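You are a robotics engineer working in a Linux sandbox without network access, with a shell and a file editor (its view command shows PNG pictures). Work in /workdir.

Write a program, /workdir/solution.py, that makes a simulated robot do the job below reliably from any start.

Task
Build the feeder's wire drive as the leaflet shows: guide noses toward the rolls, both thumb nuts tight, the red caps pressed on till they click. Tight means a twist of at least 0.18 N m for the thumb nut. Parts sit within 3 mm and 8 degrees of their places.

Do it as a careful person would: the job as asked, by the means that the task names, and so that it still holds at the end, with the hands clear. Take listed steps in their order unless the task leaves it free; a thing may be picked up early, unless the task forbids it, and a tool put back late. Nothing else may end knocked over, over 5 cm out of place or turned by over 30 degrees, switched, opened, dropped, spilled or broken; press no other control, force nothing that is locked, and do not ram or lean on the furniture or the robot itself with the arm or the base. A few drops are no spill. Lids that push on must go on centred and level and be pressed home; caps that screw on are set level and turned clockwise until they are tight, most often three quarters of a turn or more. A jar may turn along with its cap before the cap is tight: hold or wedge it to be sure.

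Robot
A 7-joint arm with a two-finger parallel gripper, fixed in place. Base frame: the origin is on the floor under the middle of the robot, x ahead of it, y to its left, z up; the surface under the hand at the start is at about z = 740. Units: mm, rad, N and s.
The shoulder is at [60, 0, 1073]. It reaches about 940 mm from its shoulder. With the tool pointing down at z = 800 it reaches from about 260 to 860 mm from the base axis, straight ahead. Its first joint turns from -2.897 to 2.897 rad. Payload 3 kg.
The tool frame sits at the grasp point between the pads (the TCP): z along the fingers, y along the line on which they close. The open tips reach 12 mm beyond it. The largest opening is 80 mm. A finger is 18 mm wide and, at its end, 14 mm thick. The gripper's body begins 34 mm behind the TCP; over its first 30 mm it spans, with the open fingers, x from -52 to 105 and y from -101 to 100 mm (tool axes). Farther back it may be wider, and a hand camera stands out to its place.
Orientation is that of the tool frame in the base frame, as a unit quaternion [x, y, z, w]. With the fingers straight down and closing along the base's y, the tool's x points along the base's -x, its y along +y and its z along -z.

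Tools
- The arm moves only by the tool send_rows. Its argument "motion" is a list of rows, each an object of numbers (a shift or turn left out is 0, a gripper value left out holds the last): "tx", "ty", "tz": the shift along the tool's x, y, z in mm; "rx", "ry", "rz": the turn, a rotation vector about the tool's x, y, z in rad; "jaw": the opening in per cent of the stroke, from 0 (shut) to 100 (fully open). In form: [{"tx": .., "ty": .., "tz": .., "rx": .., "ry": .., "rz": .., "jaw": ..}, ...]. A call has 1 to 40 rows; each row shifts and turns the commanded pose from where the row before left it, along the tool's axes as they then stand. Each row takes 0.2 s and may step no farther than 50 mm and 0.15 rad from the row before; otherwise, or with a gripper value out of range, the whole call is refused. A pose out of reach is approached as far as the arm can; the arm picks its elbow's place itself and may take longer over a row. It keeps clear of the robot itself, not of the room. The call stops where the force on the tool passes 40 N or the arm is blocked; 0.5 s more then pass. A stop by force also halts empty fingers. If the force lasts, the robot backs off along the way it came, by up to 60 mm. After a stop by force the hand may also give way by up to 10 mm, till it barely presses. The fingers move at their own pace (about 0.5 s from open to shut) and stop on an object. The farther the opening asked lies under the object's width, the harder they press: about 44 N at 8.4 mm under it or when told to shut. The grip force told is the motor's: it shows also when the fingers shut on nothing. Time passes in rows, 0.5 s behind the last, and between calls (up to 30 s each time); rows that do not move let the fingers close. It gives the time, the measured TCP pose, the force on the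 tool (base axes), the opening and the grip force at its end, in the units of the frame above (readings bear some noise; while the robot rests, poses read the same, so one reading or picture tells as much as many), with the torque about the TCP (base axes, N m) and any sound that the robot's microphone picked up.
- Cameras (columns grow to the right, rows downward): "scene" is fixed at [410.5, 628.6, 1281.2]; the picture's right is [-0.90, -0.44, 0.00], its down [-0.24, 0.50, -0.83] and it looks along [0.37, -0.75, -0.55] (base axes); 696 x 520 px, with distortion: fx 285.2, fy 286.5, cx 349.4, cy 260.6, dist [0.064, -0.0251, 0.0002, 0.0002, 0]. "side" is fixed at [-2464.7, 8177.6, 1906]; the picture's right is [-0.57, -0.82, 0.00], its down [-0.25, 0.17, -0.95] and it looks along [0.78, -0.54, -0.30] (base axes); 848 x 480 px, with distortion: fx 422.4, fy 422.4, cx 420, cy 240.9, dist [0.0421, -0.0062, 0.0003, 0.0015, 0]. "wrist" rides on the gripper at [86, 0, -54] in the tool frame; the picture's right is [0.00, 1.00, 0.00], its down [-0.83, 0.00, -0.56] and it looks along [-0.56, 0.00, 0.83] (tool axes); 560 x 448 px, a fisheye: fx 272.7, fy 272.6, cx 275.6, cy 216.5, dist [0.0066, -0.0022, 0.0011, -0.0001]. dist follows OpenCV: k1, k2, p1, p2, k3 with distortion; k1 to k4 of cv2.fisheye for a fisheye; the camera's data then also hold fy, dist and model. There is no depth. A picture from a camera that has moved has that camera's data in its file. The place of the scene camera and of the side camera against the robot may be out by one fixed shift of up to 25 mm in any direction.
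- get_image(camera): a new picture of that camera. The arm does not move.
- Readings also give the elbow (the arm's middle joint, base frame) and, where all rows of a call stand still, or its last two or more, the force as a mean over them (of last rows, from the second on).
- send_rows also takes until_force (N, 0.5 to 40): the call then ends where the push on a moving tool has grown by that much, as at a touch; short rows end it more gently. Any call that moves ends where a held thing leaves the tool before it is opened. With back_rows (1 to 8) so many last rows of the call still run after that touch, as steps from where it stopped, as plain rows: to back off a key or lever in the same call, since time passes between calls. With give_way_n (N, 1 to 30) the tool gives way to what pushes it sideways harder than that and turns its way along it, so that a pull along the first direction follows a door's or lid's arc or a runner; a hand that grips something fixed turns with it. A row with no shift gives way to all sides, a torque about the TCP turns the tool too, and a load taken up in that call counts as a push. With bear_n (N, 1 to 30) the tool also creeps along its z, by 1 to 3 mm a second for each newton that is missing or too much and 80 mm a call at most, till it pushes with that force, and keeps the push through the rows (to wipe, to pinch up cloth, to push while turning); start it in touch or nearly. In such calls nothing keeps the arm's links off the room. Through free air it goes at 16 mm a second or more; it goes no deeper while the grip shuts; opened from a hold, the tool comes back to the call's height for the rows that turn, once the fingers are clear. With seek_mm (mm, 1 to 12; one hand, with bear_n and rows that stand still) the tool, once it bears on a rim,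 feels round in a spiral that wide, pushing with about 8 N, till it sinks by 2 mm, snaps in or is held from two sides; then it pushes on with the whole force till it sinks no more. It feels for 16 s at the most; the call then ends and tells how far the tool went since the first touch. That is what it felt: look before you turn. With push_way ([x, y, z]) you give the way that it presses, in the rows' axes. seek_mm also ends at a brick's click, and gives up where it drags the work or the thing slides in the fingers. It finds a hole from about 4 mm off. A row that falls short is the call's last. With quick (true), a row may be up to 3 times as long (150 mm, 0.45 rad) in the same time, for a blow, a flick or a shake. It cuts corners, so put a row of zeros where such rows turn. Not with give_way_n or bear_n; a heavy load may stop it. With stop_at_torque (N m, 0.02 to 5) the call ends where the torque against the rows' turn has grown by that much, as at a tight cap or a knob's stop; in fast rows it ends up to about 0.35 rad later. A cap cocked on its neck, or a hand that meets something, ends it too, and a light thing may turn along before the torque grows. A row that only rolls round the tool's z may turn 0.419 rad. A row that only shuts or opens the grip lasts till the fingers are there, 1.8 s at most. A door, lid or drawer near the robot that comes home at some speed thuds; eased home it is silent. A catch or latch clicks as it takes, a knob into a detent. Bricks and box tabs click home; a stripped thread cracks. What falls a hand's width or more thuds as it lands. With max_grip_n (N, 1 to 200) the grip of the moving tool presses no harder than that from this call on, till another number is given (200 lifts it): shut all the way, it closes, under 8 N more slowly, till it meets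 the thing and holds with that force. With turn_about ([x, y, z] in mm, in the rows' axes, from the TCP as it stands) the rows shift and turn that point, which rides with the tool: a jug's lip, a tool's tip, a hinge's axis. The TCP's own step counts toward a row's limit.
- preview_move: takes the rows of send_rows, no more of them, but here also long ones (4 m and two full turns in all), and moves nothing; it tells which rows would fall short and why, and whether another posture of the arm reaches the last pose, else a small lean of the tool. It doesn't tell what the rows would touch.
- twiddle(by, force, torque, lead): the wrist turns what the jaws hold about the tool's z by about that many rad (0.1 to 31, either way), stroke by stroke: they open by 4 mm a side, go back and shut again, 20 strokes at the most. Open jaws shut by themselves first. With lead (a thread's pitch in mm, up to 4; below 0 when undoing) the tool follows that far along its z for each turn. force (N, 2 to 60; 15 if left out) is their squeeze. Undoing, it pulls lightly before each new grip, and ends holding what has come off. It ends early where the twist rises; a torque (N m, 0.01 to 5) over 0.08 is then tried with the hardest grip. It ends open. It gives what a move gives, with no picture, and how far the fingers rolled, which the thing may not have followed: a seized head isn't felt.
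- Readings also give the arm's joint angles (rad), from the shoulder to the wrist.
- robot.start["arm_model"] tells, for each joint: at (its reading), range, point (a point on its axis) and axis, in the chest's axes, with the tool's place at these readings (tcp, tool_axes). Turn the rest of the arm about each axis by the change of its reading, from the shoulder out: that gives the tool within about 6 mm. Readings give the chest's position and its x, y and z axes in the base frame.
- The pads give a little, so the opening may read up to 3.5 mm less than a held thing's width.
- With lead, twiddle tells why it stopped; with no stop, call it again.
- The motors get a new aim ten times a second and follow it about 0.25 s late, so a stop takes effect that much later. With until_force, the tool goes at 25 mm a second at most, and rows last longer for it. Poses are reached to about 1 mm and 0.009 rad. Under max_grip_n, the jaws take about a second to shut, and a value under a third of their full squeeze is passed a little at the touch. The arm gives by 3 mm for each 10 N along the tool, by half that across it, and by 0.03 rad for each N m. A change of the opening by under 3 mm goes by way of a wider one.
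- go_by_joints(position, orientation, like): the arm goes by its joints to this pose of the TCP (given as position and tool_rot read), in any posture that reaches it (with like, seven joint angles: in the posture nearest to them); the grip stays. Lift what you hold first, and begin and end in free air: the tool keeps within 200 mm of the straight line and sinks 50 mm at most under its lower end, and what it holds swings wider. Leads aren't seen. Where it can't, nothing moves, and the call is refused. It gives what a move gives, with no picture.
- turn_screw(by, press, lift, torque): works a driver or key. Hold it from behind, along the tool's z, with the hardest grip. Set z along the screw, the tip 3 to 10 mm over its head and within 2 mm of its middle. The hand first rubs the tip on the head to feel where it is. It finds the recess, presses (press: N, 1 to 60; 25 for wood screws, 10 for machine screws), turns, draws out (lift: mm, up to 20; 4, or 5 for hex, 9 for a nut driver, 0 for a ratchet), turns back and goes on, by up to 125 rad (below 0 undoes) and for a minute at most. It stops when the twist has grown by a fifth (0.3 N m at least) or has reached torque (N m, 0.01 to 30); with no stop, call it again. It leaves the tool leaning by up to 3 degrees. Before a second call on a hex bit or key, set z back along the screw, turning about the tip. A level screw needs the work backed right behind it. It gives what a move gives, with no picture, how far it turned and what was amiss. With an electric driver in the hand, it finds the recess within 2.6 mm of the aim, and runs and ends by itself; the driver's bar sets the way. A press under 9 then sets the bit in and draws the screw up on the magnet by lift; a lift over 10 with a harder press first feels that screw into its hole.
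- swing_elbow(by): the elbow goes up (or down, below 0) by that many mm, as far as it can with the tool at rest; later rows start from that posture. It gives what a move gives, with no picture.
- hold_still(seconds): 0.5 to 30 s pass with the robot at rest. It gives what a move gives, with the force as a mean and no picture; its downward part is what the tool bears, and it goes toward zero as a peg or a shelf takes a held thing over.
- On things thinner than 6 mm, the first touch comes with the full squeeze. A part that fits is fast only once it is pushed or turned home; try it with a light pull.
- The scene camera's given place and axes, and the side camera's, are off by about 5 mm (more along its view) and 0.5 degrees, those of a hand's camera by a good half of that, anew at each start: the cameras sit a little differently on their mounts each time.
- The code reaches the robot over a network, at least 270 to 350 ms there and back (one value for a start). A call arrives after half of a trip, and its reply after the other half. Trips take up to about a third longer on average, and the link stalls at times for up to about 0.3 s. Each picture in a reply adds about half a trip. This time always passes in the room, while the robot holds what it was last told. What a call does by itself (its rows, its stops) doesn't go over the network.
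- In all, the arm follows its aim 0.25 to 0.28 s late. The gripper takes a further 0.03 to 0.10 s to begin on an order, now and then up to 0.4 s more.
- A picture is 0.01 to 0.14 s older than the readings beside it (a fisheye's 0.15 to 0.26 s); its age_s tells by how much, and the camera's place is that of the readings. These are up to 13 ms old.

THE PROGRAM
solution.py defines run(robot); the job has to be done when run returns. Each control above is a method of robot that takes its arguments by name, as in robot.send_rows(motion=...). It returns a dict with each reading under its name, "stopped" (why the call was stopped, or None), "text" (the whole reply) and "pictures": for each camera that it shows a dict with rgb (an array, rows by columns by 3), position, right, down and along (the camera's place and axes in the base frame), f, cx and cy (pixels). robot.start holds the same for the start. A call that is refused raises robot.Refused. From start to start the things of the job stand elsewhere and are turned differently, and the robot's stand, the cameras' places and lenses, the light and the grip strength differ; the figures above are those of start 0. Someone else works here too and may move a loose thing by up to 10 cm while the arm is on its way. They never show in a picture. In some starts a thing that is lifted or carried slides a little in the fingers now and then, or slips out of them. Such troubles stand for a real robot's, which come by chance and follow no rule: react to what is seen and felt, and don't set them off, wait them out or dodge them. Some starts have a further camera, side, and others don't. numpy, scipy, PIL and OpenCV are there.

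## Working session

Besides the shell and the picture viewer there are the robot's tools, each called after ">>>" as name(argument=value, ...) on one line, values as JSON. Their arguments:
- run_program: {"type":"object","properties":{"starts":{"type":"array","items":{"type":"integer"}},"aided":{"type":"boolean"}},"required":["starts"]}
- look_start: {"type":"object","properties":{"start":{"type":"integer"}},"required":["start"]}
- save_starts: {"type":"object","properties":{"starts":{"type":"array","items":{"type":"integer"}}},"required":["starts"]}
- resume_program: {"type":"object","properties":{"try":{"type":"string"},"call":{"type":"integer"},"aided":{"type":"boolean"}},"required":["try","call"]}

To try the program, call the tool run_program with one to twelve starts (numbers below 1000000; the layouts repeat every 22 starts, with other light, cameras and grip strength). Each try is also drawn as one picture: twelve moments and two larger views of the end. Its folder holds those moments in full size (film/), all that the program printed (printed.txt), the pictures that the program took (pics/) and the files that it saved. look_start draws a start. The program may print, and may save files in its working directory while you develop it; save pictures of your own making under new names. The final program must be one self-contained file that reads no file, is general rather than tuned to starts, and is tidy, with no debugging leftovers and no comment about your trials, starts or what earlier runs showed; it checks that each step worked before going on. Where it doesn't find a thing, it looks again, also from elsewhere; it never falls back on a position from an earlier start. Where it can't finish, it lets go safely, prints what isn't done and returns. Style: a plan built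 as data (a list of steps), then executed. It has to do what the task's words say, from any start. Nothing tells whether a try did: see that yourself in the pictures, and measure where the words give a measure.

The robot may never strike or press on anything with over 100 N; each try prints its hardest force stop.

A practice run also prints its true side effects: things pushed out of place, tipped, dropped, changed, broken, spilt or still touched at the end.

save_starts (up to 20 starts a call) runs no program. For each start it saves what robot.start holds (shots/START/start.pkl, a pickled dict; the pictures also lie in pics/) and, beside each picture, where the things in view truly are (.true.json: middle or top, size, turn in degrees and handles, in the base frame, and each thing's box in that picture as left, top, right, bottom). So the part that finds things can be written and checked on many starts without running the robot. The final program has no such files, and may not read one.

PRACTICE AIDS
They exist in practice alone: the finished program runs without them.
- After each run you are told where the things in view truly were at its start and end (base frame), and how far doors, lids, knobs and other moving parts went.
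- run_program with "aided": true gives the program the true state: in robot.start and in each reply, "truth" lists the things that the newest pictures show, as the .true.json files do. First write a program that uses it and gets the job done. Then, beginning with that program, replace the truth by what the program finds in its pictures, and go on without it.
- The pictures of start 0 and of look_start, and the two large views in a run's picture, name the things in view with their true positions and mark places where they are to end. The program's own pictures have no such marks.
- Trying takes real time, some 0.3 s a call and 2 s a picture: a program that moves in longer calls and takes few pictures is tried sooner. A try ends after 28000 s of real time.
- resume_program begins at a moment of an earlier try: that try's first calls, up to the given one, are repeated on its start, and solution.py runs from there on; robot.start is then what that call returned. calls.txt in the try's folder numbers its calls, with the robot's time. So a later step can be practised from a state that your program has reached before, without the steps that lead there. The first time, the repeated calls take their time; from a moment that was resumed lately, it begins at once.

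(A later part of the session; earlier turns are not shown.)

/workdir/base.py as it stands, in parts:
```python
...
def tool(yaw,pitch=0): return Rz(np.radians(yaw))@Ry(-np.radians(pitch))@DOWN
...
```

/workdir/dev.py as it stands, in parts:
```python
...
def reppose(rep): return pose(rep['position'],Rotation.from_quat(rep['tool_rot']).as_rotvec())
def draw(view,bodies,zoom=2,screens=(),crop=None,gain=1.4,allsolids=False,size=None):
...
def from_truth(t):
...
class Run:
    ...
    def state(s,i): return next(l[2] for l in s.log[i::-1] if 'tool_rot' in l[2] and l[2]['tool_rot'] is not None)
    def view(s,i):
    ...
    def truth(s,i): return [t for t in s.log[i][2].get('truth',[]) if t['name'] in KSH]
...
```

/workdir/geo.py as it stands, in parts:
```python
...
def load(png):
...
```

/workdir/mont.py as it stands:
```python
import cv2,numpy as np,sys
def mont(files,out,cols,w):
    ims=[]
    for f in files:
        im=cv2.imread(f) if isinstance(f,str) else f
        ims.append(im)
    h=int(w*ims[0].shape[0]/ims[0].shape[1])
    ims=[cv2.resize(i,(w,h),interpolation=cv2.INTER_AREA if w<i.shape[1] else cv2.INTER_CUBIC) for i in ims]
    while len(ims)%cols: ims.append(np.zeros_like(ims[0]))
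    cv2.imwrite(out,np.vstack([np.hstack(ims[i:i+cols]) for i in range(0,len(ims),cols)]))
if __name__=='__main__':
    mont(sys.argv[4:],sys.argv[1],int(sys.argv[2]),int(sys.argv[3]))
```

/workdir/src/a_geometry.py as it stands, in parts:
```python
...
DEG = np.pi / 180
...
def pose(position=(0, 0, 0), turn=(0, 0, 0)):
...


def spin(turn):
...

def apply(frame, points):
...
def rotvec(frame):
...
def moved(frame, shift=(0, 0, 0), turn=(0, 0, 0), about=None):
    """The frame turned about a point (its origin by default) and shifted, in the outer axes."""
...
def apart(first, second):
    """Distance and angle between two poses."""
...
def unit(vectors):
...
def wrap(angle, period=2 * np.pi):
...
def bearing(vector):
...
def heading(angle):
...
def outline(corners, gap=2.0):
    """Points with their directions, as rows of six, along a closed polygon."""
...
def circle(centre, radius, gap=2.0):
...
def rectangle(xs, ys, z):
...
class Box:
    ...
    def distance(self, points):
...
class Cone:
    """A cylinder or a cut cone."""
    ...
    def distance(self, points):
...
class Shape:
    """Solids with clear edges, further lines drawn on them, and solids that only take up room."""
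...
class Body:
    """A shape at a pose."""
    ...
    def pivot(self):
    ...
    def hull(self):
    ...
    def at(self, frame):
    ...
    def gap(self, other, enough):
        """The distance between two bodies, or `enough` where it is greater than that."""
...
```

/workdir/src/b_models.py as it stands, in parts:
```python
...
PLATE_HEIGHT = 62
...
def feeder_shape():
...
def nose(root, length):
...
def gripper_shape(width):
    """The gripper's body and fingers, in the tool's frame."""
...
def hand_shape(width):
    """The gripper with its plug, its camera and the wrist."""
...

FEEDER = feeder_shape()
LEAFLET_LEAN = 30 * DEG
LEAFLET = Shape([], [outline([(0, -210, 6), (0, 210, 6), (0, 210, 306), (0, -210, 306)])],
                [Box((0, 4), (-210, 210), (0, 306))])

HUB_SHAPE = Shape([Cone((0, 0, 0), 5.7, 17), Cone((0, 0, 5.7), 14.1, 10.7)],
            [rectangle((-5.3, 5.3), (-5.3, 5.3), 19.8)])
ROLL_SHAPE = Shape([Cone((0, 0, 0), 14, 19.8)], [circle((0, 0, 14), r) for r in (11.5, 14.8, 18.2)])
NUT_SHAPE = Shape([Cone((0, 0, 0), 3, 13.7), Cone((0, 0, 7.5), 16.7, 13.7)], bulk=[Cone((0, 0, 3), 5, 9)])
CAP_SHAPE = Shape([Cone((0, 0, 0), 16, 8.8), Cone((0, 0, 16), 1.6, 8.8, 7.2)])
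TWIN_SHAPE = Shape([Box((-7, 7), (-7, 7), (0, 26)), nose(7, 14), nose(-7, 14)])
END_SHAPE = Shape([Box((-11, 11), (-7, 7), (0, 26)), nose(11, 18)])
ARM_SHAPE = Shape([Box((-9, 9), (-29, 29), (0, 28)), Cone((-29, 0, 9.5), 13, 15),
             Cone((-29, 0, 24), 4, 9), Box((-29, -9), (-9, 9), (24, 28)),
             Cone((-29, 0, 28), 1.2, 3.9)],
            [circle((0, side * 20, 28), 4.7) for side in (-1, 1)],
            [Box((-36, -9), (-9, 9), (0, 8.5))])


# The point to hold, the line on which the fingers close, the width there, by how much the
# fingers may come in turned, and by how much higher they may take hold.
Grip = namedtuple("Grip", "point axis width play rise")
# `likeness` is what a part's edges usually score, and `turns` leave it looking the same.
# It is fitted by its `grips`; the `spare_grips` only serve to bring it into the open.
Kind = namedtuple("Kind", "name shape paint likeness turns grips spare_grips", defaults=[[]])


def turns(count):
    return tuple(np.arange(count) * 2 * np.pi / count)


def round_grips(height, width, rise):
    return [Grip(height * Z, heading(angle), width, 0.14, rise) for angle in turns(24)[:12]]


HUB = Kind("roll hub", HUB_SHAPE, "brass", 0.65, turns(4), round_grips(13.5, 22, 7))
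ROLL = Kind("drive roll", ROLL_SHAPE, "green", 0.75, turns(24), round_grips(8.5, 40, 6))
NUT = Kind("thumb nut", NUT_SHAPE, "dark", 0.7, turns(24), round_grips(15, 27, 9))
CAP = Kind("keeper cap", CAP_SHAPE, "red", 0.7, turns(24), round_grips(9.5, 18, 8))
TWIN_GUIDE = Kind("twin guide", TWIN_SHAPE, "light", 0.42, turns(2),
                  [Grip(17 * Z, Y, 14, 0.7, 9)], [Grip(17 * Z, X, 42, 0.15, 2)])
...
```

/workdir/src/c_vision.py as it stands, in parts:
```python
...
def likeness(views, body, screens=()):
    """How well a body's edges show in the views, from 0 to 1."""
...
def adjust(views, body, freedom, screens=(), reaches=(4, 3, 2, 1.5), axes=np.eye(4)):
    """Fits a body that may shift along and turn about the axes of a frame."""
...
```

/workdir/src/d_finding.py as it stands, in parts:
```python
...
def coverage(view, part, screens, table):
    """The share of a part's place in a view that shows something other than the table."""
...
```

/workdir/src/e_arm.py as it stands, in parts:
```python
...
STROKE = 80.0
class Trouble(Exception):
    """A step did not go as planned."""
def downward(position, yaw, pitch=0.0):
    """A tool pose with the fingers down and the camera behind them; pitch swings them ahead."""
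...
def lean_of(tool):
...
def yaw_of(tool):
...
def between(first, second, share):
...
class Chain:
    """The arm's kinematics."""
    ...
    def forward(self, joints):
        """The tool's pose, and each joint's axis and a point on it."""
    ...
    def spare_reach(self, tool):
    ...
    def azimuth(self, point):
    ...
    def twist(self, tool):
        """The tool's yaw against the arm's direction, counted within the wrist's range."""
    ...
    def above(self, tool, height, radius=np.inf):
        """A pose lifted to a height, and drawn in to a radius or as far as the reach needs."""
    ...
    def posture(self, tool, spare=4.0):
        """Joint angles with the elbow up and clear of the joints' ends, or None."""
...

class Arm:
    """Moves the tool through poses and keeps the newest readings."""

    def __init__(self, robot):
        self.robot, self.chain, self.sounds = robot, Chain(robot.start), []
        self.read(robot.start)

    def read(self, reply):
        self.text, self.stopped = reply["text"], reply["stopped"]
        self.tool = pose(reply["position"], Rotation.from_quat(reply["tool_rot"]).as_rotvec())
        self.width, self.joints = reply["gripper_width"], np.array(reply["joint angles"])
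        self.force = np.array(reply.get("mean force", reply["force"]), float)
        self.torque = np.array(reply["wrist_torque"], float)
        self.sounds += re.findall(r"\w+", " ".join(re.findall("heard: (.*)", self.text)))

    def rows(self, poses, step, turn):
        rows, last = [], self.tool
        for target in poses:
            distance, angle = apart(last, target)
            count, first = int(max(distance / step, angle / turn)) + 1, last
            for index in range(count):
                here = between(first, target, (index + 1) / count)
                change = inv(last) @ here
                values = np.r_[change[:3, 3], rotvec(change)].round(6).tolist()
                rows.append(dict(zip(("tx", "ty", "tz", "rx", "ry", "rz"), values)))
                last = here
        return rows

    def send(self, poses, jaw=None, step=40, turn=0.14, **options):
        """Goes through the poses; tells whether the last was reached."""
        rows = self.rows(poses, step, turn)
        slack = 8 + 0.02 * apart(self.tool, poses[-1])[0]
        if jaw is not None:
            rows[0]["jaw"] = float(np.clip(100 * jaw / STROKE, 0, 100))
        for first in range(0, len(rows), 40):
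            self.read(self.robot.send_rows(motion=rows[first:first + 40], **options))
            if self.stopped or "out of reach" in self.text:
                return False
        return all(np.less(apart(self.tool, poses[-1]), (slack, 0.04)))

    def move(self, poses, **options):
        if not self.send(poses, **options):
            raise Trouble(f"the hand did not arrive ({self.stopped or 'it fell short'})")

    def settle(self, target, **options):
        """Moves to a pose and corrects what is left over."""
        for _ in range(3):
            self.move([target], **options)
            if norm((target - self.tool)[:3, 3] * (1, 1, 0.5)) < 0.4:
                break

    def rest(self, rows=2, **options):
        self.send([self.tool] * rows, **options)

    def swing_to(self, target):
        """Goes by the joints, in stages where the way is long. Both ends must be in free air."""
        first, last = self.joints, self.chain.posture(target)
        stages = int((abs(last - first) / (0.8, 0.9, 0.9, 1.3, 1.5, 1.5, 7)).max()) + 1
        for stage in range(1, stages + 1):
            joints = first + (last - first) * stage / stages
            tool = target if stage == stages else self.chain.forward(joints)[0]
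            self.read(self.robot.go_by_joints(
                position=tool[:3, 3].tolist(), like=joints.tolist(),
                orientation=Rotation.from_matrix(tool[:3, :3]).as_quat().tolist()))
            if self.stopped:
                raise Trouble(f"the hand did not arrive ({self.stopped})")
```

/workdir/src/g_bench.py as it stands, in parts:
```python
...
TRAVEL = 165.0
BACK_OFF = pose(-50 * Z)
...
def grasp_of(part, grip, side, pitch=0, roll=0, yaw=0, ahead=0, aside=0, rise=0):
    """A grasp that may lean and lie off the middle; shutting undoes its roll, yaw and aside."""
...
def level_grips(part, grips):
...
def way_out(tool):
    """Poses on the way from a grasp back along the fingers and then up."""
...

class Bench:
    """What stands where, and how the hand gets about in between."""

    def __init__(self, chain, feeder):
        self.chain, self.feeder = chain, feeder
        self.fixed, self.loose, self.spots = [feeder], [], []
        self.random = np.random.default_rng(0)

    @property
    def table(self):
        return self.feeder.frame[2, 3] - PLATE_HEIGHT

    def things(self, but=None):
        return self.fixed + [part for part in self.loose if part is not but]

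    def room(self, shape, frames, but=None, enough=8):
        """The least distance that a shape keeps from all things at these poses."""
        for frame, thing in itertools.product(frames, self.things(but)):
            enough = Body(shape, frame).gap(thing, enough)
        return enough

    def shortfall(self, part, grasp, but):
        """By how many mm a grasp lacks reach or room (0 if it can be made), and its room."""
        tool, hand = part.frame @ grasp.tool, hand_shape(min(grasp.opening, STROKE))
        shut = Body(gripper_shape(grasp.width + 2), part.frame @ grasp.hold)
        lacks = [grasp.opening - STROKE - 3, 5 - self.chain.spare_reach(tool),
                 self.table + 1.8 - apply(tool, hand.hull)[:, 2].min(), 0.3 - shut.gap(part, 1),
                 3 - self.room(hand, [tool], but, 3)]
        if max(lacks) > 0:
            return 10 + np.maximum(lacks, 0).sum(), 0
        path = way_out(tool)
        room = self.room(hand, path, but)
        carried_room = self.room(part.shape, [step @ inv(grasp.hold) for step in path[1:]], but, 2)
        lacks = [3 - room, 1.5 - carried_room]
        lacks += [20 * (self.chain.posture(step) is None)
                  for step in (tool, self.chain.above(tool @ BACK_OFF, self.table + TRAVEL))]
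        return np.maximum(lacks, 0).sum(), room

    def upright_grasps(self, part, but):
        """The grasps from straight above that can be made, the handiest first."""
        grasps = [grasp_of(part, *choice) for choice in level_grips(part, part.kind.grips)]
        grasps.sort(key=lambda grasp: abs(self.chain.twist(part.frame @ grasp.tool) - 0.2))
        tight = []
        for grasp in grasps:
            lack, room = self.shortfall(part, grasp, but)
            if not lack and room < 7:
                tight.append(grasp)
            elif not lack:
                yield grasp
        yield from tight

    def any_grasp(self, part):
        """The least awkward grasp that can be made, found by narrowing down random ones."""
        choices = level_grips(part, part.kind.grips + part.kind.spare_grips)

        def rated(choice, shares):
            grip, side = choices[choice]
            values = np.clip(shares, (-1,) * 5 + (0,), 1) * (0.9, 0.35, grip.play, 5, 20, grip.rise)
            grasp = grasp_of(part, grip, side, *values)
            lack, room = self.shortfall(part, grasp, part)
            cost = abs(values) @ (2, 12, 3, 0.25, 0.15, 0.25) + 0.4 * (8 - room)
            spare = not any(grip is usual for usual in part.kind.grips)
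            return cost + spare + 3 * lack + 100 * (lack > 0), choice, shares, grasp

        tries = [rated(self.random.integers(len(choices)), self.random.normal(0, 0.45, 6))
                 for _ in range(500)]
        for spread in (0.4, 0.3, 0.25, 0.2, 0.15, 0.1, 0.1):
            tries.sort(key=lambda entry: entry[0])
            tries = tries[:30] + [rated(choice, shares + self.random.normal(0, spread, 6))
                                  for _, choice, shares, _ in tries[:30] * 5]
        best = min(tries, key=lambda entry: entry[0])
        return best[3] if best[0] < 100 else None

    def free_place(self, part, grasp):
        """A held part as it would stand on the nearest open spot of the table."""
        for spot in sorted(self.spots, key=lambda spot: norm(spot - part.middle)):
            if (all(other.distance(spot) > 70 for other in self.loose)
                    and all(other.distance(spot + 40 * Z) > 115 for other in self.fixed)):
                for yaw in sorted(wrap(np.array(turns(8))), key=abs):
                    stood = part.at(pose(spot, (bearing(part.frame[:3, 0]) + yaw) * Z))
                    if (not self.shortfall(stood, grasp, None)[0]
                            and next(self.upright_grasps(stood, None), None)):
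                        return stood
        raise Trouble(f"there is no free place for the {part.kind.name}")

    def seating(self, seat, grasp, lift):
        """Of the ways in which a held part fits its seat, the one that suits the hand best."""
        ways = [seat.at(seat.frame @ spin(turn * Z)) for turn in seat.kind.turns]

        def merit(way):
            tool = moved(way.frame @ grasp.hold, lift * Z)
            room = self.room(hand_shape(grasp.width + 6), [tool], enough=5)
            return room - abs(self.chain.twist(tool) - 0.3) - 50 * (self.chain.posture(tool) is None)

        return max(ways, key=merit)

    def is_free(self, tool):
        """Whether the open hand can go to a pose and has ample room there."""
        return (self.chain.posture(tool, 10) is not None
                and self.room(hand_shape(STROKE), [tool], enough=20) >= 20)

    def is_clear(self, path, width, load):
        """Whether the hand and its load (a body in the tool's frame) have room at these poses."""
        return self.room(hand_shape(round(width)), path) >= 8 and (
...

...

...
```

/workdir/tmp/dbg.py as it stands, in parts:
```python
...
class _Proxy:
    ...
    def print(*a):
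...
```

View /workdir/tmp/v.png

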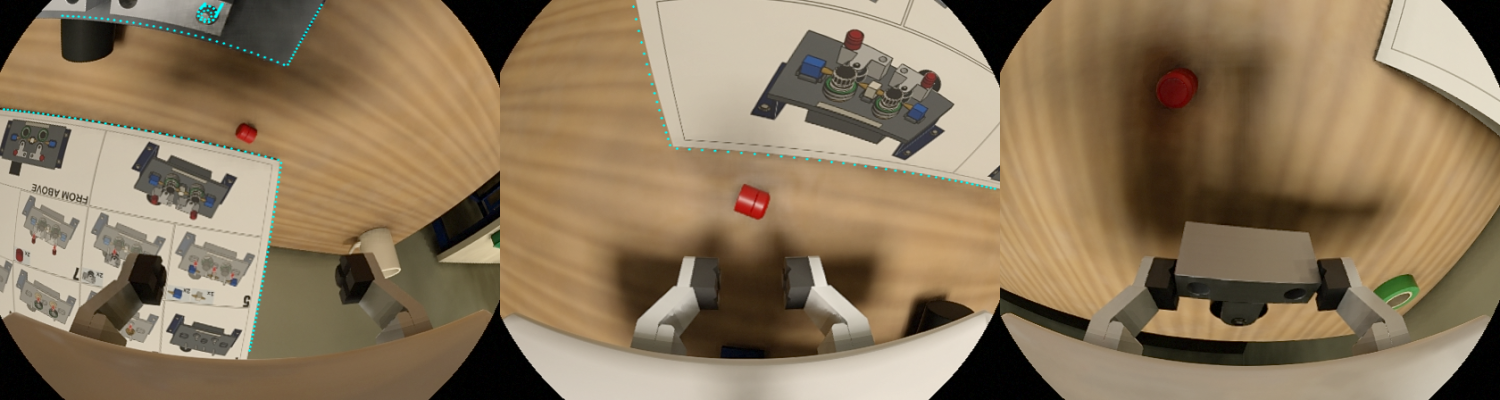

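```bash
cd /workdir && cat > tmp/t.py <<'E'
exec(open('/workdir/dev.py').read())
r=Run('022_start9'); ims=[]; ch=Chain(r.log[0][2])
nuts=[Body(NUT.shape,r.feeder.frame@pose((-27,s*36,24))) for s in (-1,1)]
for i in (624,626,628,664):
    T,ax,pt=ch.forward(np.array(r.state(i)['joint angles'])); w,e=pt[5],pt[3]
    P=np.array([w,w+80*ax[5],w-80*ax[5],w+.3*(e-w)])
    print(i,apply(inv(r.feeder.frame),P).round().tolist(),np.min([b.distance(P) for b in nuts+[r.feeder]],0))
import collections; err=collections.defaultdict(list)
for name in glob.glob('runs/02[12]*'):
    r=Run(name[5:])
    for i in r.looks:
        l=r.log[i]; tag=l[4].split('/')
        if l[3] or not(tag[-2]=='take' or tag[-3]=='sight'): continue
        v=r.view(i); ts=r.truth(i)
        if not ts: continue
        t=min(ts,key=lambda t:norm(t['centre']-apply(v.tool,(0,0,56 if tag[-2]=='take' else 115)))); b=from_truth(t)
        if t['tilt']: continue
        b.frame[2,3]=r.feeder.frame[2,3]-62
        f=adjust([v],b,(2,2,0,0,0,.04),[r.feeder],(3,2,1.5)); err[t['name'],tag[-2]].append([*((f.middle-b.middle)@v.tool[:3,:3])[:2],likeness([v],f,[r.feeder])/b.kind.likeness,coverage(v,f,[r.feeder],r.tint)])
        if tag[-2]=='take' and t['name'] in('thumb nut','end guide') and len(err[t['name'],'take'])in(1,4,7): ims+=[draw(v,[],crop=(b.middle,28),size=260,gain=2),draw(v,[b],crop=(b.middle,28),size=260,gain=2)]
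for k in sorted(err): e=np.array(err[k]); print(k,len(e),e.mean(0),e.std(0)[:2],e.min(0)[2:])
mont(ims[::2]+ims[1::2],'tmp/v.png',6,260)
E
python3 tmp/t.py
```

```text
624 [[-36.0, 45.0, 130.0], [-81.0, 107.0, 105.0], [10.0, -16.0, 155.0], [-132.0, 10.0, 189.0]] [ 81.85  94.37 110.17 168.96]
626 [[-9.0, 56.0, 93.0], [-49.0, 122.0, 73.0], [31.0, -10.0, 114.0], [-112.0, 17.0, 135.0]] [ 46.92  73.34  82.65 113.74]
628 [[-8.0, 59.0, 93.0], [-48.0, 125.0, 72.0], [32.0, -7.0, 114.0], [-112.0, 19.0, 132.0]] [ 47.45  72.9   84.06 111.19]
664 [[-6.0, 55.0, 92.0], [-41.0, 125.0, 78.0], [30.0, -16.0, 106.0], [-110.0, 16.0, 131.0]] [ 46.07  78.9   74.23 109.29]
('drive roll', 'take') 24 [ 0.22 -0.06  0.97  0.75] [0.47 0.43] [0.68 0.51]
('drive roll', 'tour') 26 [-0.03 -0.11  1.03  0.86] [0.4  0.34] [0.82 0.69]
('end guide', 'take') 27 [ 0.65 -0.03  0.91  0.92] [0.42 0.39] [0.49 0.63]
('end guide', 'tour') 27 [0.17 0.08 0.92 0.92] [0.42 0.29] [0.63 0.79]
('keeper cap', 'take') 20 [ 0.36 -0.04  0.62  0.96] [0.46 0.25] [0.37 0.82]
('keeper cap', 'tour') 21 [0.06 0.04 0.66 0.98] [0.45 0.37] [0.39 0.87]
('pressure arm', 'take') 19 [-0.35 -0.04  0.95  0.76] [0.38 0.33] [0.75 0.07]
('pressure arm', 'tour') 19 [-0.34  0.03  0.95  0.93] [0.41 0.3 ] [0.66 0.81]
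('roll hub', 'take') 25 [-0.12  0.13  0.84  0.74] [0.52 0.29] [0.31 0.22]
('roll hub', 'tour') 25 [-0.1   0.12  0.95  0.85] [0.43 0.38] [0.61 0.58]
('thumb nut', 'take') 20 [1.42 0.22 0.7  0.86] [0.44 0.32] [0.5  0.57]
('thumb nut', 'tour') 20 [1.05 0.17 0.96 0.77] [0.35 0.29] [0.73 0.26]
('twin guide', 'take') 11 [0.64 0.26 1.18 0.49] [0.46 0.26] [0.91 0.2 ]
('twin guide', 'tour') 12 [ 0.47 -0.11  1.15  0.68] [0.36 0.25] [0.97 0.54]
```

View /workdir/tmp/v.png

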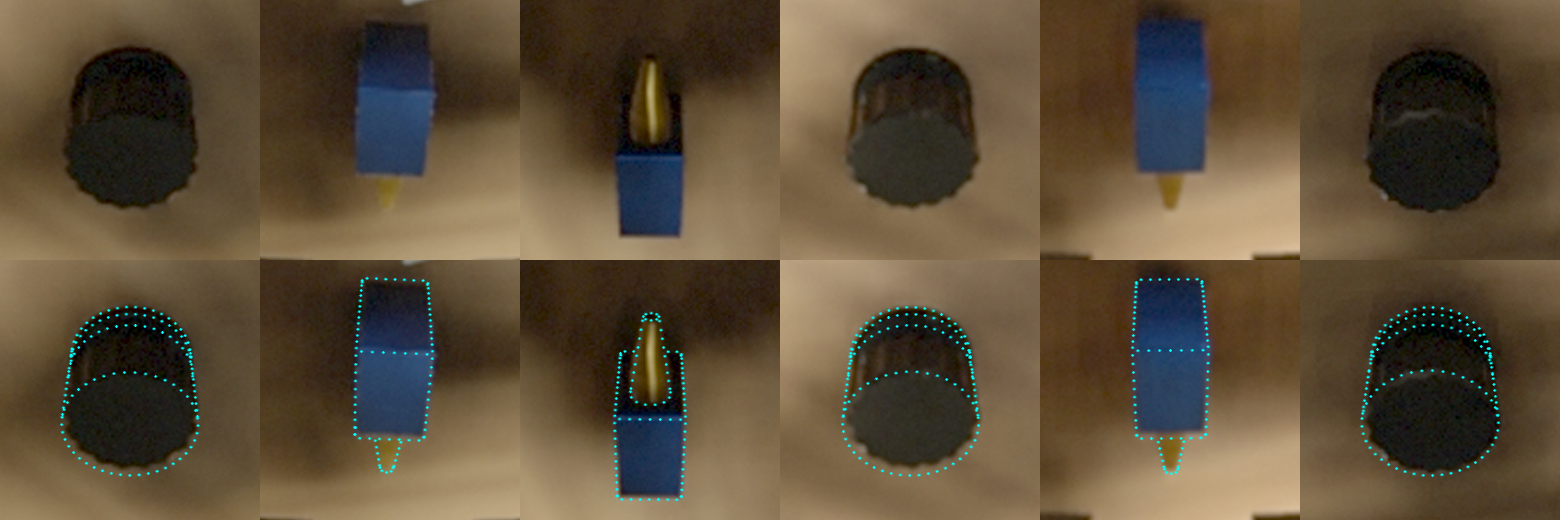

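```bash
cd /workdir && cat > tmp/t.py <<'E'
exec(open('/workdir/dev.py').read())
import collections; D=collections.defaultdict(list)
for name in glob.glob('runs/02[12]*'):
    r=Run(name[5:])
    for i in r.looks:
        l=r.log[i]; tag=l[4].split('/')
        if l[3] or not(tag[-2]=='take' or tag[-3]=='sight'): continue
        ts=r.truth(i); T=reppose(r.state(i))
        if not ts: continue
        t=min(ts,key=lambda t:norm(t['centre']-apply(T,(0,0,56 if tag[-2]=='take' else 115)))); b=from_truth(t)
        if t['tilt'] or t['name'] not in('thumb nut','end guide'): continue
        b.frame[2,3]=r.feeder.frame[2,3]-62; D[t['name']].append((r.view(i),b,r.feeder))
def ev(name,sh):
    e=[]
    for v,b,F in D[name]:
        f=adjust([v],Body(sh,b.frame),(2,2,0,0,0,.04),[F],(3,2,1.5)); e.append([((f.frame-b.frame)[:3,3]@v.tool[:3,:3])[0],likeness([v],f,[F])])
    return np.r_[np.mean(e,0),np.std(e,0)[0]]
for rf,rh,top in [(13.7,13.7,24.2),(13.7,12.8,24),(13.7,12.5,23.7),(13.2,12.8,23.7),(13,13,24),(14,12.8,23.5),(14,12.5,24),(14,13,23)]:
    print(rf,rh,top,ev('thumb nut',Shape([Cone((0,0,0),3,rf),Cone((0,0,7.5),top-7.5,rh)],bulk=[Cone((0,0,3),5,9)])))
for x,y,z in [(11,7,26),(10.7,6.8,25.7),(10.5,6.7,25.5)]: print(x,y,z,ev('end guide',Shape([Box((-x,x),(-y,y),(0,z)),nose(11,18)])))
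E
python3 tmp/t.py
```

```text
13.7 13.7 24.2 [1.23 0.58 0.44]
13.7 12.8 24 [0.58 0.53 0.43]
13.7 12.5 23.7 [0.09 0.49 0.38]
13.2 12.8 23.7 [0.67 0.49 0.44]
13 13 24 [1.19 0.53 0.47]
14 12.8 23.5 [0.02 0.52 0.39]
14 12.5 24 [0.08 0.5  0.39]
14 13 23 [-0.07  0.53  0.4 ]
11 7 26 [0.42 0.5  0.49]
10.7 6.8 25.7 [0.14 0.52 0.43]
10.5 6.7 25.5 [-0.    0.52  0.41]
```

```bash
cd /workdir && python3 - <<'E'
p='src/b_models.py'; s=open(p).read()
s=s[:s.index('FEEDER = feeder_shape()')]+'''FEEDER = feeder_shape()
LEAFLET_LEAN = 30 * DEG
LEAFLET = Shape([], [outline([(0, -210, 6), (0, 210, 6), (0, 210, 306), (0, -210, 306)])],
                [Box((0, 30), (-210, 210), (0, 306))])

# The point to hold, the line on which the fingers close, the width there, by how much the
# fingers may come in turned, and by how much higher they may take hold.
Grip = namedtuple("Grip", "point axis width play rise")
# Heights over a part's seat: where it is clear of it, how low it is led, and under which it
# has gone in. Then where fingertips press on it, how far apart, and with which forces in turn.
Fitting = namedtuple("Fitting", "clear lowest entered top straddle presses", defaults=[0, (8,)])
# `likeness` is what a part's edges usually score, `turns` leave it looking the same, and
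# `rests` are those of its directions that may point up when it has fallen.
# It is fitted by its `grips`; the `spare_grips` only serve to bring it into the open.
Kind = namedtuple("Kind", "name shape paint likeness turns rests fitting grips spare_grips",
                  defaults=[[]])


def turns(count):
    return tuple(np.arange(count) * 2 * np.pi / count)


def round_grips(height, width, rise):
    return [Grip(height * Z, heading(angle), width, 0.14, rise) for angle in turns(24)[:12]]


HUB = Kind(
    "roll hub",
    Shape([Cone((0, 0, 0), 5.7, 17), Cone((0, 0, 5.7), 14.1, 10.7)],
          [rectangle((-5.3, 5.3), (-5.3, 5.3), z) for z in (0, 19.8)]),
    "brass", 0.65, turns(4), [Z, -Z, unit(X - 0.45 * Z)],
    Fitting(38, -3, 8, 20 * Z, 10), round_grips(13.5, 22, 7))
ROLL = Kind(
    "drive roll",
    Shape([Cone((0, 0, 0), 14, 19.8)],
          [circle((0, 0, 0), 11.5)] + [circle((0, 0, 14), r) for r in (11.5, 14.8, 18.2)]),
    "green", 0.75, turns(24), [Z, -Z, X],
    Fitting(32, -3, 8, 14 * Z, 26), round_grips(8.5, 40, 6))
NUT = Kind(
    "thumb nut",
    Shape([Cone((0, 0, 0), 3, 14), Cone((0, 0, 7.5), 15.9, 13)], bulk=[Cone((0, 0, 3), 5, 9)]),
    "dark", 0.65, turns(24), [Z, -Z, X],
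    Fitting(18, 3, 7.5, 24 * Z), round_grips(15, 27, 9))
CAP = Kind(
    "keeper cap",
    Shape([Cone((0, 0, 0), 16, 8.8), Cone((0, 0, 16), 1.6, 8.8, 7.2)]),
    "red", 0.55, turns(24), [Z, -Z, X],
    Fitting(17, 0, 5, 18 * Z, presses=(16, 22, 28)), round_grips(9.5, 18, 8))
TWIN_GUIDE = Kind(
    "twin guide",
    Shape([Box((-6.8, 6.8), (-6.8, 6.8), (0, 25.7)), nose(7, 14), nose(-7, 14)]),
    "light", 0.42, turns(2), [Z, -Z, Y, unit(0.9 * Z - X)],
    Fitting(16, -3, 4, 26 * Z), [Grip(17 * Z, Y, 14, 0.7, 9)], [Grip(17 * Z, X, 42, 0.15, 2)])
END_GUIDE = Kind(
    "end guide",
    Shape([Box((-10.7, 10.7), (-6.8, 6.8), (0, 25.7)), nose(11, 18)]),
    "blue", 0.55, turns(1), [Z, -Z, Y, -Y, X, unit(1.16 * Z - X)],
    Fitting(16, -3, 4, 26 * Z), [Grip(17 * Z, Y, 14, 0.7, 9)],
    [Grip(17 * Z + 9 * X, X, 40, 0.2, 2)])
ARM = Kind(
    "pressure arm",
    Shape([Box((-9, 9), (-29, 29), (0, 28)), Cone((-29, 0, 9.5), 13, 15),
           Cone((-29, 0, 24), 4, 9), Box((-29, -9), (-9, 9), (24, 28)),
           Cone((-29, 0, 28), 1.2, 3.9)],
          [circle((0, y, z), 4.7) for y in (-20, 20) for z in (0, 28)],
          [Box((-36, -9), (-9, 9), (0, 8.5))]),
    "light", 0.6, turns(1), [Z, -Z, -X, Y, -Y],
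    Fitting(45, 13, 17, 28 * Z - 3 * X), [Grip(23 * Z, Y, 58, 0.15, 5)],
    [Grip(17 * Z - 17.5 * X, X, 53, 0.25, 6)]
    + [Grip(20 * Z + side * 26 * Y, X, 18, 0.3, 8) for side in (-1, 1)]
    + [Grip(17 * Z - 29 * X, heading(yaw * DEG), 30, 0.2, 6) for yaw in (70, 90, 110)])
KINDS = [ROLL, HUB, CAP, END_GUIDE, ARM, TWIN_GUIDE, NUT]
'''
open(p,'w').write(s)

p='src/e_arm.py'; s=open(p).read()
s=s[:s.index('class Arm:')]+'''class Arm:
    """Moves the tool through poses and keeps the newest readings."""

    def __init__(self, robot):
        self.robot, self.chain, self.sounds = robot, Chain(robot.start), []
        self.read(robot.start)

    def read(self, reply):
        self.text, self.stopped = reply["text"], reply["stopped"]
        if not self.stopped and "leant on" in self.text:
            self.stopped = "the arm touched something"
        self.tool = pose(reply["position"], Rotation.from_quat(reply["tool_rot"]).as_rotvec())
        self.width, self.joints = reply["gripper_width"], np.array(reply["joint angles"])
        self.sounds += re.findall(r"\\w+", " ".join(re.findall("heard: (.*)", self.text)))

    def call(self, control, **arguments):
        try:
            self.read(getattr(self.robot, control)(**arguments))
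        except self.robot.Refused as refusal:
            raise Trouble(f"a move was refused ({refusal})") from refusal

    def rows(self, poses, step, turn):
        rows, last = [], self.tool
        for target in poses:
            distance, angle = apart(last, target)
            count, first = int(max(distance / step, angle / turn)) + 1, last
            for index in range(count):
                here = between(first, target, (index + 1) / count)
                change = inv(last) @ here
                values = np.r_[change[:3, 3], rotvec(change)].round(6).tolist()
                rows.append(dict(zip(("tx", "ty", "tz", "rx", "ry", "rz"), values)))
                last = here
        return rows

    def send(self, poses, jaw=None, step=40, turn=0.14, **options):
        """Goes through the poses, or as far as it gets."""
        rows = self.rows(poses, step, turn)
        if jaw is not None:
            rows[0]["jaw"] = float(np.clip(100 * jaw / STROKE, 0, 100))
        for first in range(0, len(rows), 40):
            self.call("send_rows", motion=rows[first:first + 40], **options)
            if self.stopped:
                break

    def move(self, poses, within=6.0, **options):
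        """Goes through the poses and corrects what is left over at the last."""
        for _ in range(3):
            self.send(poses, **options)
            if self.stopped:
                raise Trouble(f"the hand did not arrive ({self.stopped})")
            poses, (distance, angle) = poses[-1:], apart(self.tool, poses[-1])
            if distance < within or distance > 25:
                break
        if distance > 6 or angle > 0.05:
            raise Trouble("the hand fell short")

    def rest(self, rows=3, **options):
        self.send([self.tool] * rows, **options)

    def back_off(self, distance):
        """Draws the hand back along the fingers, as far as the arm allows."""
        target = self.tool @ pose(-distance * Z)
        for _ in range(3):
            if apart(self.tool, target)[0] > 4:
                self.send([target], step=15)

    def swing_to(self, target):
        """Goes by the joints, in stages where the way is long. Both ends must be in free air."""
        first, last = self.joints, self.chain.posture(target)
        if last is None:
            raise Trouble("a pose is out of reach")
        stages = int((abs(last - first) / (0.8, 0.9, 0.9, 1.3, 1.5, 1.5, 7)).max()) + 1
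        for stage in range(1, stages + 1):
            joints = first + (last - first) * stage / stages
            tool = target if stage == stages else self.chain.forward(joints)[0]
            self.call("go_by_joints", position=tool[:3, 3].tolist(), like=joints.tolist(),
                      orientation=Rotation.from_matrix(tool[:3, :3]).as_quat().tolist())
            if self.stopped:
                raise Trouble(f"the hand did not arrive ({self.stopped})")

'''
open(p,'w').write(s)

p='src/g_bench.py'; s=open(p).read()
s=s[:s.index('class Bench:')]+'''class Bench:
    """What stands where, and how the hand gets about in between."""

    def __init__(self, chain, feeder):
        self.chain, self.feeder = chain, feeder
        self.fixed, self.loose, self.spots = [feeder], [], []
        self.table = feeder.frame[2, 3] - PLATE_HEIGHT
        self.random = np.random.default_rng(0)

    def things(self, but=None):
        return self.fixed + [part for part in self.loose if part is not but]

    def room(self, shape, frames, but=None, enough=8):
        """The least distance that a shape keeps from all things at these poses."""
        for frame, thing in itertools.product(frames, self.things(but)):
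            enough = Body(shape, frame).gap(thing, enough)
        return enough

    def reaches(self, tool, spare=5):
        """Whether the arm reaches a pose with its wrist and forearm clear of everything."""
        joints = self.chain.posture(tool, spare)
        if joints is None:
            return False
        _, axes, (_, _, _, elbow, _, wrist, _) = self.chain.forward(joints)
        links = wrist + np.array([0 * X, 70 * axes[5], -70 * axes[5], 0.25 * (elbow - wrist)])
        gaps = [links[:, 2] - self.table] + [thing.distance(links) for thing in self.things()]
        return np.min(gaps) > 70

    def is_free(self, tool):
        """Whether the open hand can go to a pose and has ample room there."""
        return self.reaches(tool, 10) and self.room(hand_shape(STROKE), [tool], enough=20) >= 20

    def is_clear(self, path, width, load=None, enough=8):
        """Whether the hand and its load (a body in the tool's frame) have room at these poses."""
        return self.room(hand_shape(round(width)), path, None, enough) >= enough and (
            load is None or self.room(load.shape, path @ load.frame, None, enough) >= enough)

    def shortfall(self, part, grasp, but):
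        """By how many mm a grasp lacks reach or room (0 if it can be made), and its room."""
        tool, hand = part.frame @ grasp.tool, hand_shape(min(grasp.opening, STROKE))
        shut = Body(gripper_shape(grasp.width + 2), part.frame @ grasp.hold)
        lacks = [grasp.opening - STROKE - 3, 5 - self.chain.spare_reach(tool),
                 self.table + 1.8 - apply(tool, hand.hull)[:, 2].min(), 0.3 - shut.gap(part, 1),
                 3 - self.room(hand, [tool], but, 3)]
        if max(lacks) > 0:
            return 10 + np.maximum(lacks, 0).sum(), 0
        path = np.array(way_out(tool))
        room, loads = self.room(hand, path, but), path @ inv(grasp.hold)
        wedged = min(1.5, self.room(part.shape, [part.frame], but, 2) - 0.5)
        lacks = [3 - room, wedged - self.room(part.shape, loads[1:], but, 2),
                 20 * (not (self.reaches(tool) and self.reaches(tool @ BACK_OFF)))]
        return np.maximum(lacks, 0).sum(), room

    def upright_grasp(self, part, but):
        """The handiest grasp from straight above on a part that stands upright, or None."""
        grasps = [grasp_of(part, *choice) for choice in level_grips(part, part.kind.grips)]
        grasps.sort(key=lambda grasp: abs(self.chain.twist(part.frame @ grasp.tool) - 0.2))
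        best, most = None, 0
        for grasp in grasps if part.frame[2, 2] > 0.999 else []:
            lack, room = self.shortfall(part, grasp, but)
            if not lack and room > most:
                best, most = grasp, room
            if most > 7:
                break
        return best

    def any_grasp(self, part):
        """The least awkward grasp that can be made, found by narrowing down random ones."""
        choices = level_grips(part, part.kind.grips + part.kind.spare_grips)

        def rated(choice, shares):
            grip, side = choices[choice]
            values = np.clip(shares, (-1,) * 5 + (0,), 1) * (0.9, 0.35, grip.play, 5, 20, grip.rise)
            grasp = grasp_of(part, grip, side, *values)
            lack, room = self.shortfall(part, grasp, part)
            cost = (abs(values) @ (0, 12, 3, 0.25, 0.15, 0.25) + 0.4 * (8 - room)
                    + (2 if part.frame[2, 2] > 0.9 else 10) * norm(lean_of(grasp.hold))
                    + all(grip is not usual for usual in part.kind.grips))
            return cost + 3 * lack + 100 * (lack > 0), choice, shares, grasp

        tries = [rated(self.random.integers(len(choices)), self.random.normal(0, 0.45, 6))
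                 for _ in range(500 if choices else 0)]
        for spread in (0.4, 0.3, 0.25, 0.2, 0.15, 0.1, 0.1):
            tries.sort(key=lambda entry: entry[0])
            tries = tries[:30] + [rated(choice, shares + self.random.normal(0, spread, 6))
                                  for _, choice, shares, _ in tries[:30] * 5]
        cost, *_, grasp = min(tries, key=lambda entry: entry[0], default=(100, None))
        print(' any', cost)
        return grasp if cost < 100 else None

    def drag(self, part):
        """How shut fingertips on a part's top can pull it into the open: the tool's pose and
        the shift; or None."""
        top = np.r_[part.pivot[:2], part.hull[:, 2].max() + 12]
        tools = [downward(top + off * heading(way), yaw) for yaw in turns(24)
                 for off, way in [(0, 0)] + [(off, way) for off in (3, 6) for way in turns(8)]]
        rooms = [self.room(hand_shape(0), [tool], part, 5) - 0.3 * norm(tool[:3, 3] - top)
                 - 0.1 * abs(self.chain.twist(tool)) for tool in tools]
        tools = [tools[index] for index in np.argsort(rooms)[:-9:-1]]
        wedged = min(1.5, self.room(part.shape, [part.frame], part, 2) - 0.5)

        def slid(frame, shift):
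            return [moved(frame, share * shift) for share in (0.1, 0.25, 0.5, 0.75, 1)]

        for length in (25, 40, 55, 70, 90):
            shifts = [length * heading(way) for way in turns(24)]
            rooms = [[self.room(part.shape, [frame], part) for frame in slid(part.frame, shift)]
                     for shift in shifts]
            for index in np.argsort(np.sum(rooms, 1))[::-1]:
                shift = shifts[index]
                if min(rooms[index]) > wedged and all(
                        self.upright_grasp(part.at(moved(part.frame, share * shift)), part)
                        for share in (1, 0.8)):
                    for tool in tools:
                        path = [tool] + slid(tool, shift)
                        if (self.room(hand_shape(0), path, part) > 1.5
                                and self.reaches(tool @ BACK_OFF) and self.reaches(path[-1])):
                            return tool, shift
        return None

    def free_place(self, load, grasp, tool):
        """A held part as it is let go on the nearest open spot: as upright as the hand allows."""
        hand = hand_shape(grasp.width + 8)

        def lowered(spot, yaw, pitch):
            part = load.at(downward(spot, yaw, pitch) @ load.frame)
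            return part.at(moved(part.frame, (self.table - part.hull[:, 2].min()) * Z))

        def fault(pitch):
            part = lowered(0 * X, 0, pitch)
            lowest = apply(part.frame @ grasp.hold, hand.hull)[:, 2].min()
            return max(0, self.table + 1.5 - lowest) - part.frame[2, 2]

        level = np.arctan2(-grasp.hold[2, 0], -grasp.hold[2, 2])
        pitch = min([level, *np.arange(-50, 51) * DEG], key=fault)
        for spot in sorted(self.spots, key=lambda spot: norm(spot - tool[:3, 3])):
            if (all(other.distance(spot) > 70 for other in self.loose)
                    and all(other.distance(spot + 40 * Z) > 115 for other in self.fixed)):
                for turn in sorted(wrap(np.array(turns(8))), key=abs):
                    part = lowered(spot, yaw_of(tool) + turn, pitch)
                    path = way_out(part.frame @ grasp.hold)[:4]
                    if self.room(hand, path) >= 8 and all(map(self.reaches, path[::3])) and (
                            pitch != level or self.upright_grasp(part, None)):
                        return part
        raise Trouble(f"there is no free place for the {load.kind.name}")

    def seating(self, seat, grasp):
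        """Of the ways in which a held part fits its seat, the one that suits the hand best."""
        def merit(way):
            tool = moved(way.frame @ grasp.hold, max(0, seat.kind.fitting.lowest) * Z)
            return (self.room(hand_shape(grasp.width + 8), [tool], enough=5)
                    - abs(self.chain.twist(tool) - 0.3) + 50 * self.reaches(tool))

        return max((seat.at(seat.frame @ spin(turn * Z)) for turn in seat.kind.turns), key=merit)

    def low_way(self, start, end, width, load):
        """Poses along a direct way through free air that rises no more than it must."""
        chain = self.chain
        ends = [np.r_[tool[:3, 3], lean_of(tool), chain.twist(tool)] for tool in (start, end)]
        change = ends[1] - ends[0]
        count = 3 + int(max(norm(change[:2]) / 25, norm(change[3:]) / 0.11))
        floor = max(self.table + 68, min(start[2, 3], end[2, 3]))
        tools, heights = [], []
        for x, y, _, *lean, twist in np.linspace(*ends, count)[1:-1]:
            point = np.array([x, y, floor])
            tools.append(moved(downward(point, chain.azimuth(point) + twist), turn=lean))
            for height in np.arange(floor, self.table + 300, 12):
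                if self.is_clear([chain.above(tools[-1], height)], width, load, 10):
                    heights.append(height)
                    break
            else:
                raise Trouble("there is no clear way for the hand")
        heights, steps = np.r_[start[2, 3], heights, end[2, 3]], np.arange(count)
        heights = (heights - 25 * np.maximum(abs(steps - steps[:, None]) - 1, 0)).max(1)
        path = [chain.above(*entry) for entry in zip([start, *tools, end], heights)]
        return [start] + [tool for tool in path
                          if min(abs(tool - other).max() for other in (start, end)) > 0.01] + [end]

    def high_way(self, start, end):
        """A way for the empty hand: the legs before and after a swing of the joints."""
        chain = self.chain
        for height, radius in itertools.product((TRAVEL, TRAVEL + 60), (np.inf, 680, 560)):
            ups, downs = ([chain.above(tool, self.table + height, limit)
                           for limit in (np.inf, radius)] for tool in (start, end))
            first, last = chain.posture(ups[1]), chain.posture(downs[1])
            if first is not None and last is not None:
                path = [chain.forward(joints)[0] for joints in np.linspace(first, last, 16)[1:-1]]
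                if self.is_clear(path, STROKE):
                    return ups, downs[::-1] + [end]
        raise Trouble("there is no clear way for the hand")
'''
open(p,'w').write(s)
E
cat > tmp/plantest.py <<'E'
exec(open('/workdir/dev.py').read())
import sys
KN={k.name:k for k in KINDS}
chain=Chain(pickle.load(open('shots/0/start.pkl','rb')))
for st,xy in ((3,(78,-3)),(4,(76,0)),(15,(80,29)),(17,(84,20)),(7,(94,25))):
    F,L,P=pickle.load(open(f'tmp/world_{st}.pkl','rb')); F[2,3]=802; b=Bench(chain,Body(FEEDER,F)); b.fixed.append(Body(LEAFLET,L)); b.loose=[Body(KN[k].shape,fr,KN[k]) for k,fr in P]; t0=time.time()
    p=min(b.loose,key=lambda p:norm((inv(F)@p.frame)[:2,3]-xy)); d=b.drag(p)
    print(st,'%.0fs'%(time.time()-t0),p.kind.name,bearing((inv(F)@p.frame)[:3,0])/DEG,[(q.kind.name,(inv(F)@q.frame)[:2,3].round()) for q in b.loose if 0<norm(q.middle-p.middle)<110],d and ((inv(F)@d[0])[:3,3],yaw_of(inv(F)@d[0])/DEG,d[1]@F[:3,:3]))
E
python3 tmp/plantest.py
```

```text
3 7s roll hub -155.9839744041724 [('end guide', array([142., -37.]))] (array([ 74.12,   1.07, -30.2 ]), np.float64(0.016025595827577618), array([60.61, 35.02,  0.  ]))
4 3s end guide 96.88181668264451 [('keeper cap', array([146.,  49.]))] None
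15 8s drive roll 123.8868041171866 [] None
17 7s drive roll 84.0863704868483 [] None
7 14s drive roll -97.15433564877964 [('roll hub', array([109.,  97.]))] None
```

```bash
cd /workdir && cat > tmp/t.py <<'E'
exec(open('/workdir/dev.py').read())
KN={k.name:k for k in KINDS}
chain=Chain(pickle.load(open('shots/0/start.pkl','rb')))
for st,xy in ((4,(76,0)),(17,(84,20))):
    F,L,P=pickle.load(open(f'tmp/world_{st}.pkl','rb')); F[2,3]=802; b=Bench(chain,Body(FEEDER,F)); b.fixed.append(Body(LEAFLET,L)); b.loose=[Body(KN[k].shape,fr,KN[k]) for k,fr in P]; t0=time.time()
    p=min(b.loose,key=lambda p:norm((inv(F)@p.frame)[:2,3]-xy))
    for x in range(80,170,15): print(x,''.join('#' if b.upright_grasp(p.at(moved(p.frame,F[:3,:3]@[x-xy[0],y-xy[1],0])),p) else '.' for y in range(0,150,10)))
    top = np.r_[p.pivot[:2], p.hull[:, 2].max() + 12]
    for dx in (0,3,6,9): 
        t=downward(top+F[:3,:3]@[dx,3,0],bearing(F[:3,0])); print(dx,b.room(hand_shape(0),[t],p),b.reaches(t),b.reaches(t@BACK_OFF),[round(float(Body(Shape([s]),t).gap(b.feeder,20))) for s in hand_shape(0).solids])
E
python3 tmp/t.py
```

```text
80 ...............
95 ...............
110 ...............
125 ...............
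140 ...............
155 ...............
0 3.0547713331711748 True True [10, 13, 9, 14, 7, 4, 3, 9, 4, 3, 20, 17, 16, 17, 20]
3 6.0547713331712885 True True [10, 13, 12, 16, 7, 7, 6, 11, 7, 6, 20, 17, 16, 17, 20]
6 6.547325872130251 True True [10, 13, 15, 17, 7, 7, 9, 13, 10, 9, 20, 17, 16, 17, 20]
9 6.547325872130138 True True [11, 13, 18, 19, 7, 7, 12, 16, 13, 12, 20, 17, 17, 17, 20]
80 ...............
95 ...............
110 ...............
125 ...............
140 ...............
155 ...............
0 -1.7796862531442197 True True [5, 3, 14, 12, 20, 15, 12, 20, 15, 12, 20, 5, 5, -2, 20]
3 0.9999999999999858 True True [8, 6, 14, 15, 20, 17, 15, 20, 17, 15, 20, 5, 5, 1, 20]
6 2.50731868843217 True True [10, 9, 14, 18, 20, 20, 18, 20, 20, 18, 20, 5, 5, 3, 20]
9 4.999999999999986 True True [10, 12, 15, 20, 20, 20, 19, 20, 20, 20, 20, 5, 5, 5, 20]
```

```bash
cd /workdir && cat >> tmp/t.py <<'E'
q=p.at(moved(p.frame,F[:3,:3]@[20,100,0]))
for ch in level_grips(q,q.kind.grips):
    g=grasp_of(q,*ch); t=q.frame@g.tool; print(round(yaw_of(inv(F)@t)/DEG),np.round(b.shortfall(q,g,p),1),round(chain.spare_reach(t)),end='; ')
E
python3 tmp/t.py | tail -1
```

```text
-6 [19.1  0. ] -4; 174 [25.1  0. ] -4; 9 [21.6  0. ] -4; -171 [25.1  0. ] -4; 24 [21.6  0. ] -4; -156 [25.1  0. ] -4; 39 [30.3  0. ] -4; -141 [25.1  0. ] -4; 54 [22.5  0. ] -4; -126 [25.  0.] -4; 69 [21.6  0. ] -4; -111 [19.6  0. ] -4; 84 [27.6  0. ] -4; -96 [27.6  0. ] -4; 99 [27.6  0. ] -4; -81 [27.6  0. ] -4; 114 [27.6  0. ] -4; -66 [27.6  0. ] -4; 129 [33.1  0. ] -4; -51 [33.1  0. ] -4; 144 [33.1  0. ] -4; -36 [33.1  0. ] -4; 159 [25.  0.] -4; -21 [25.  0.] -4; 
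```

```bash
cd /workdir && cat > tmp/t.py <<'E'
exec(open('/workdir/dev.py').read())
KN={k.name:k for k in KINDS}
chain=Chain(pickle.load(open('shots/0/start.pkl','rb'))); rows={}
for st,xy in ((4,(76,0)),(15,(80,29)),(17,(84,20))):
    F,L,P=pickle.load(open(f'tmp/world_{st}.pkl','rb')); F[2,3]=802; b=Bench(chain,Body(FEEDER,F)); b.fixed.append(Body(LEAFLET,L)); b.loose=[Body(KN[k].shape,fr,KN[k]) for k,fr in P]; t0=time.time()
    p=min(b.loose,key=lambda p:norm((inv(F)@p.frame)[:2,3]-xy))
    def ok(q):
        g=any(not b.shortfall(q,grasp_of(q,g,s,pitch,rise=g.rise/2),p)[0] for g,s in level_grips(q,q.kind.grips[::2]+q.kind.spare_grips) for pitch in (0,-.25,.25))
        r=chain.spare_reach(downward(q.pivot+19*Z,0))>3
        return '.-o#'[2*g+r]
    for x in range(80,140,10): rows.setdefault(x,[]).append(''.join(ok(p.at(moved(p.frame,F[:3,:3]@[x-xy[0],y-xy[1],0]))) for y in range(0,190,12)))
for x in rows: print('%3d'%x,'   '.join(rows[x]))
E
python3 tmp/t.py
```

```text
 80 ------##########   ----------.....o   ------------##.o
 90 --##############   --------......oo   ------------.ooo
100 --##############   ------........o.   ----------...ooo
110 --##############   ---.........o...   -------.......oo
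120 ################   ................   ----......ooooo.
130 #-###---#####---   ........o.......   ..........ooo...
```

```bash
cd /workdir && sed -i 's/rise=g.rise\/2/rise=g.rise/; s/grips\[::2\]/grips/; s/(0,-.25,.25)/(0,-.12,.12,.3)/; s/((4,(76,0)),/(/; s/range(0,190,12)/range(12,150,12)/' tmp/t.py && time python3 tmp/t.py
```

```text
 80 ---------...   -----------#
 90 -------.....   ---#------#o
100 --#--.......   ---#-----..o
110 --.........o   ---#-#...ooo
120 ............   ---......ooo
130 ooo.........   ooooooo..ooo
real	0m48.620s
user	0m48.071s
sys	0m0.104s
```

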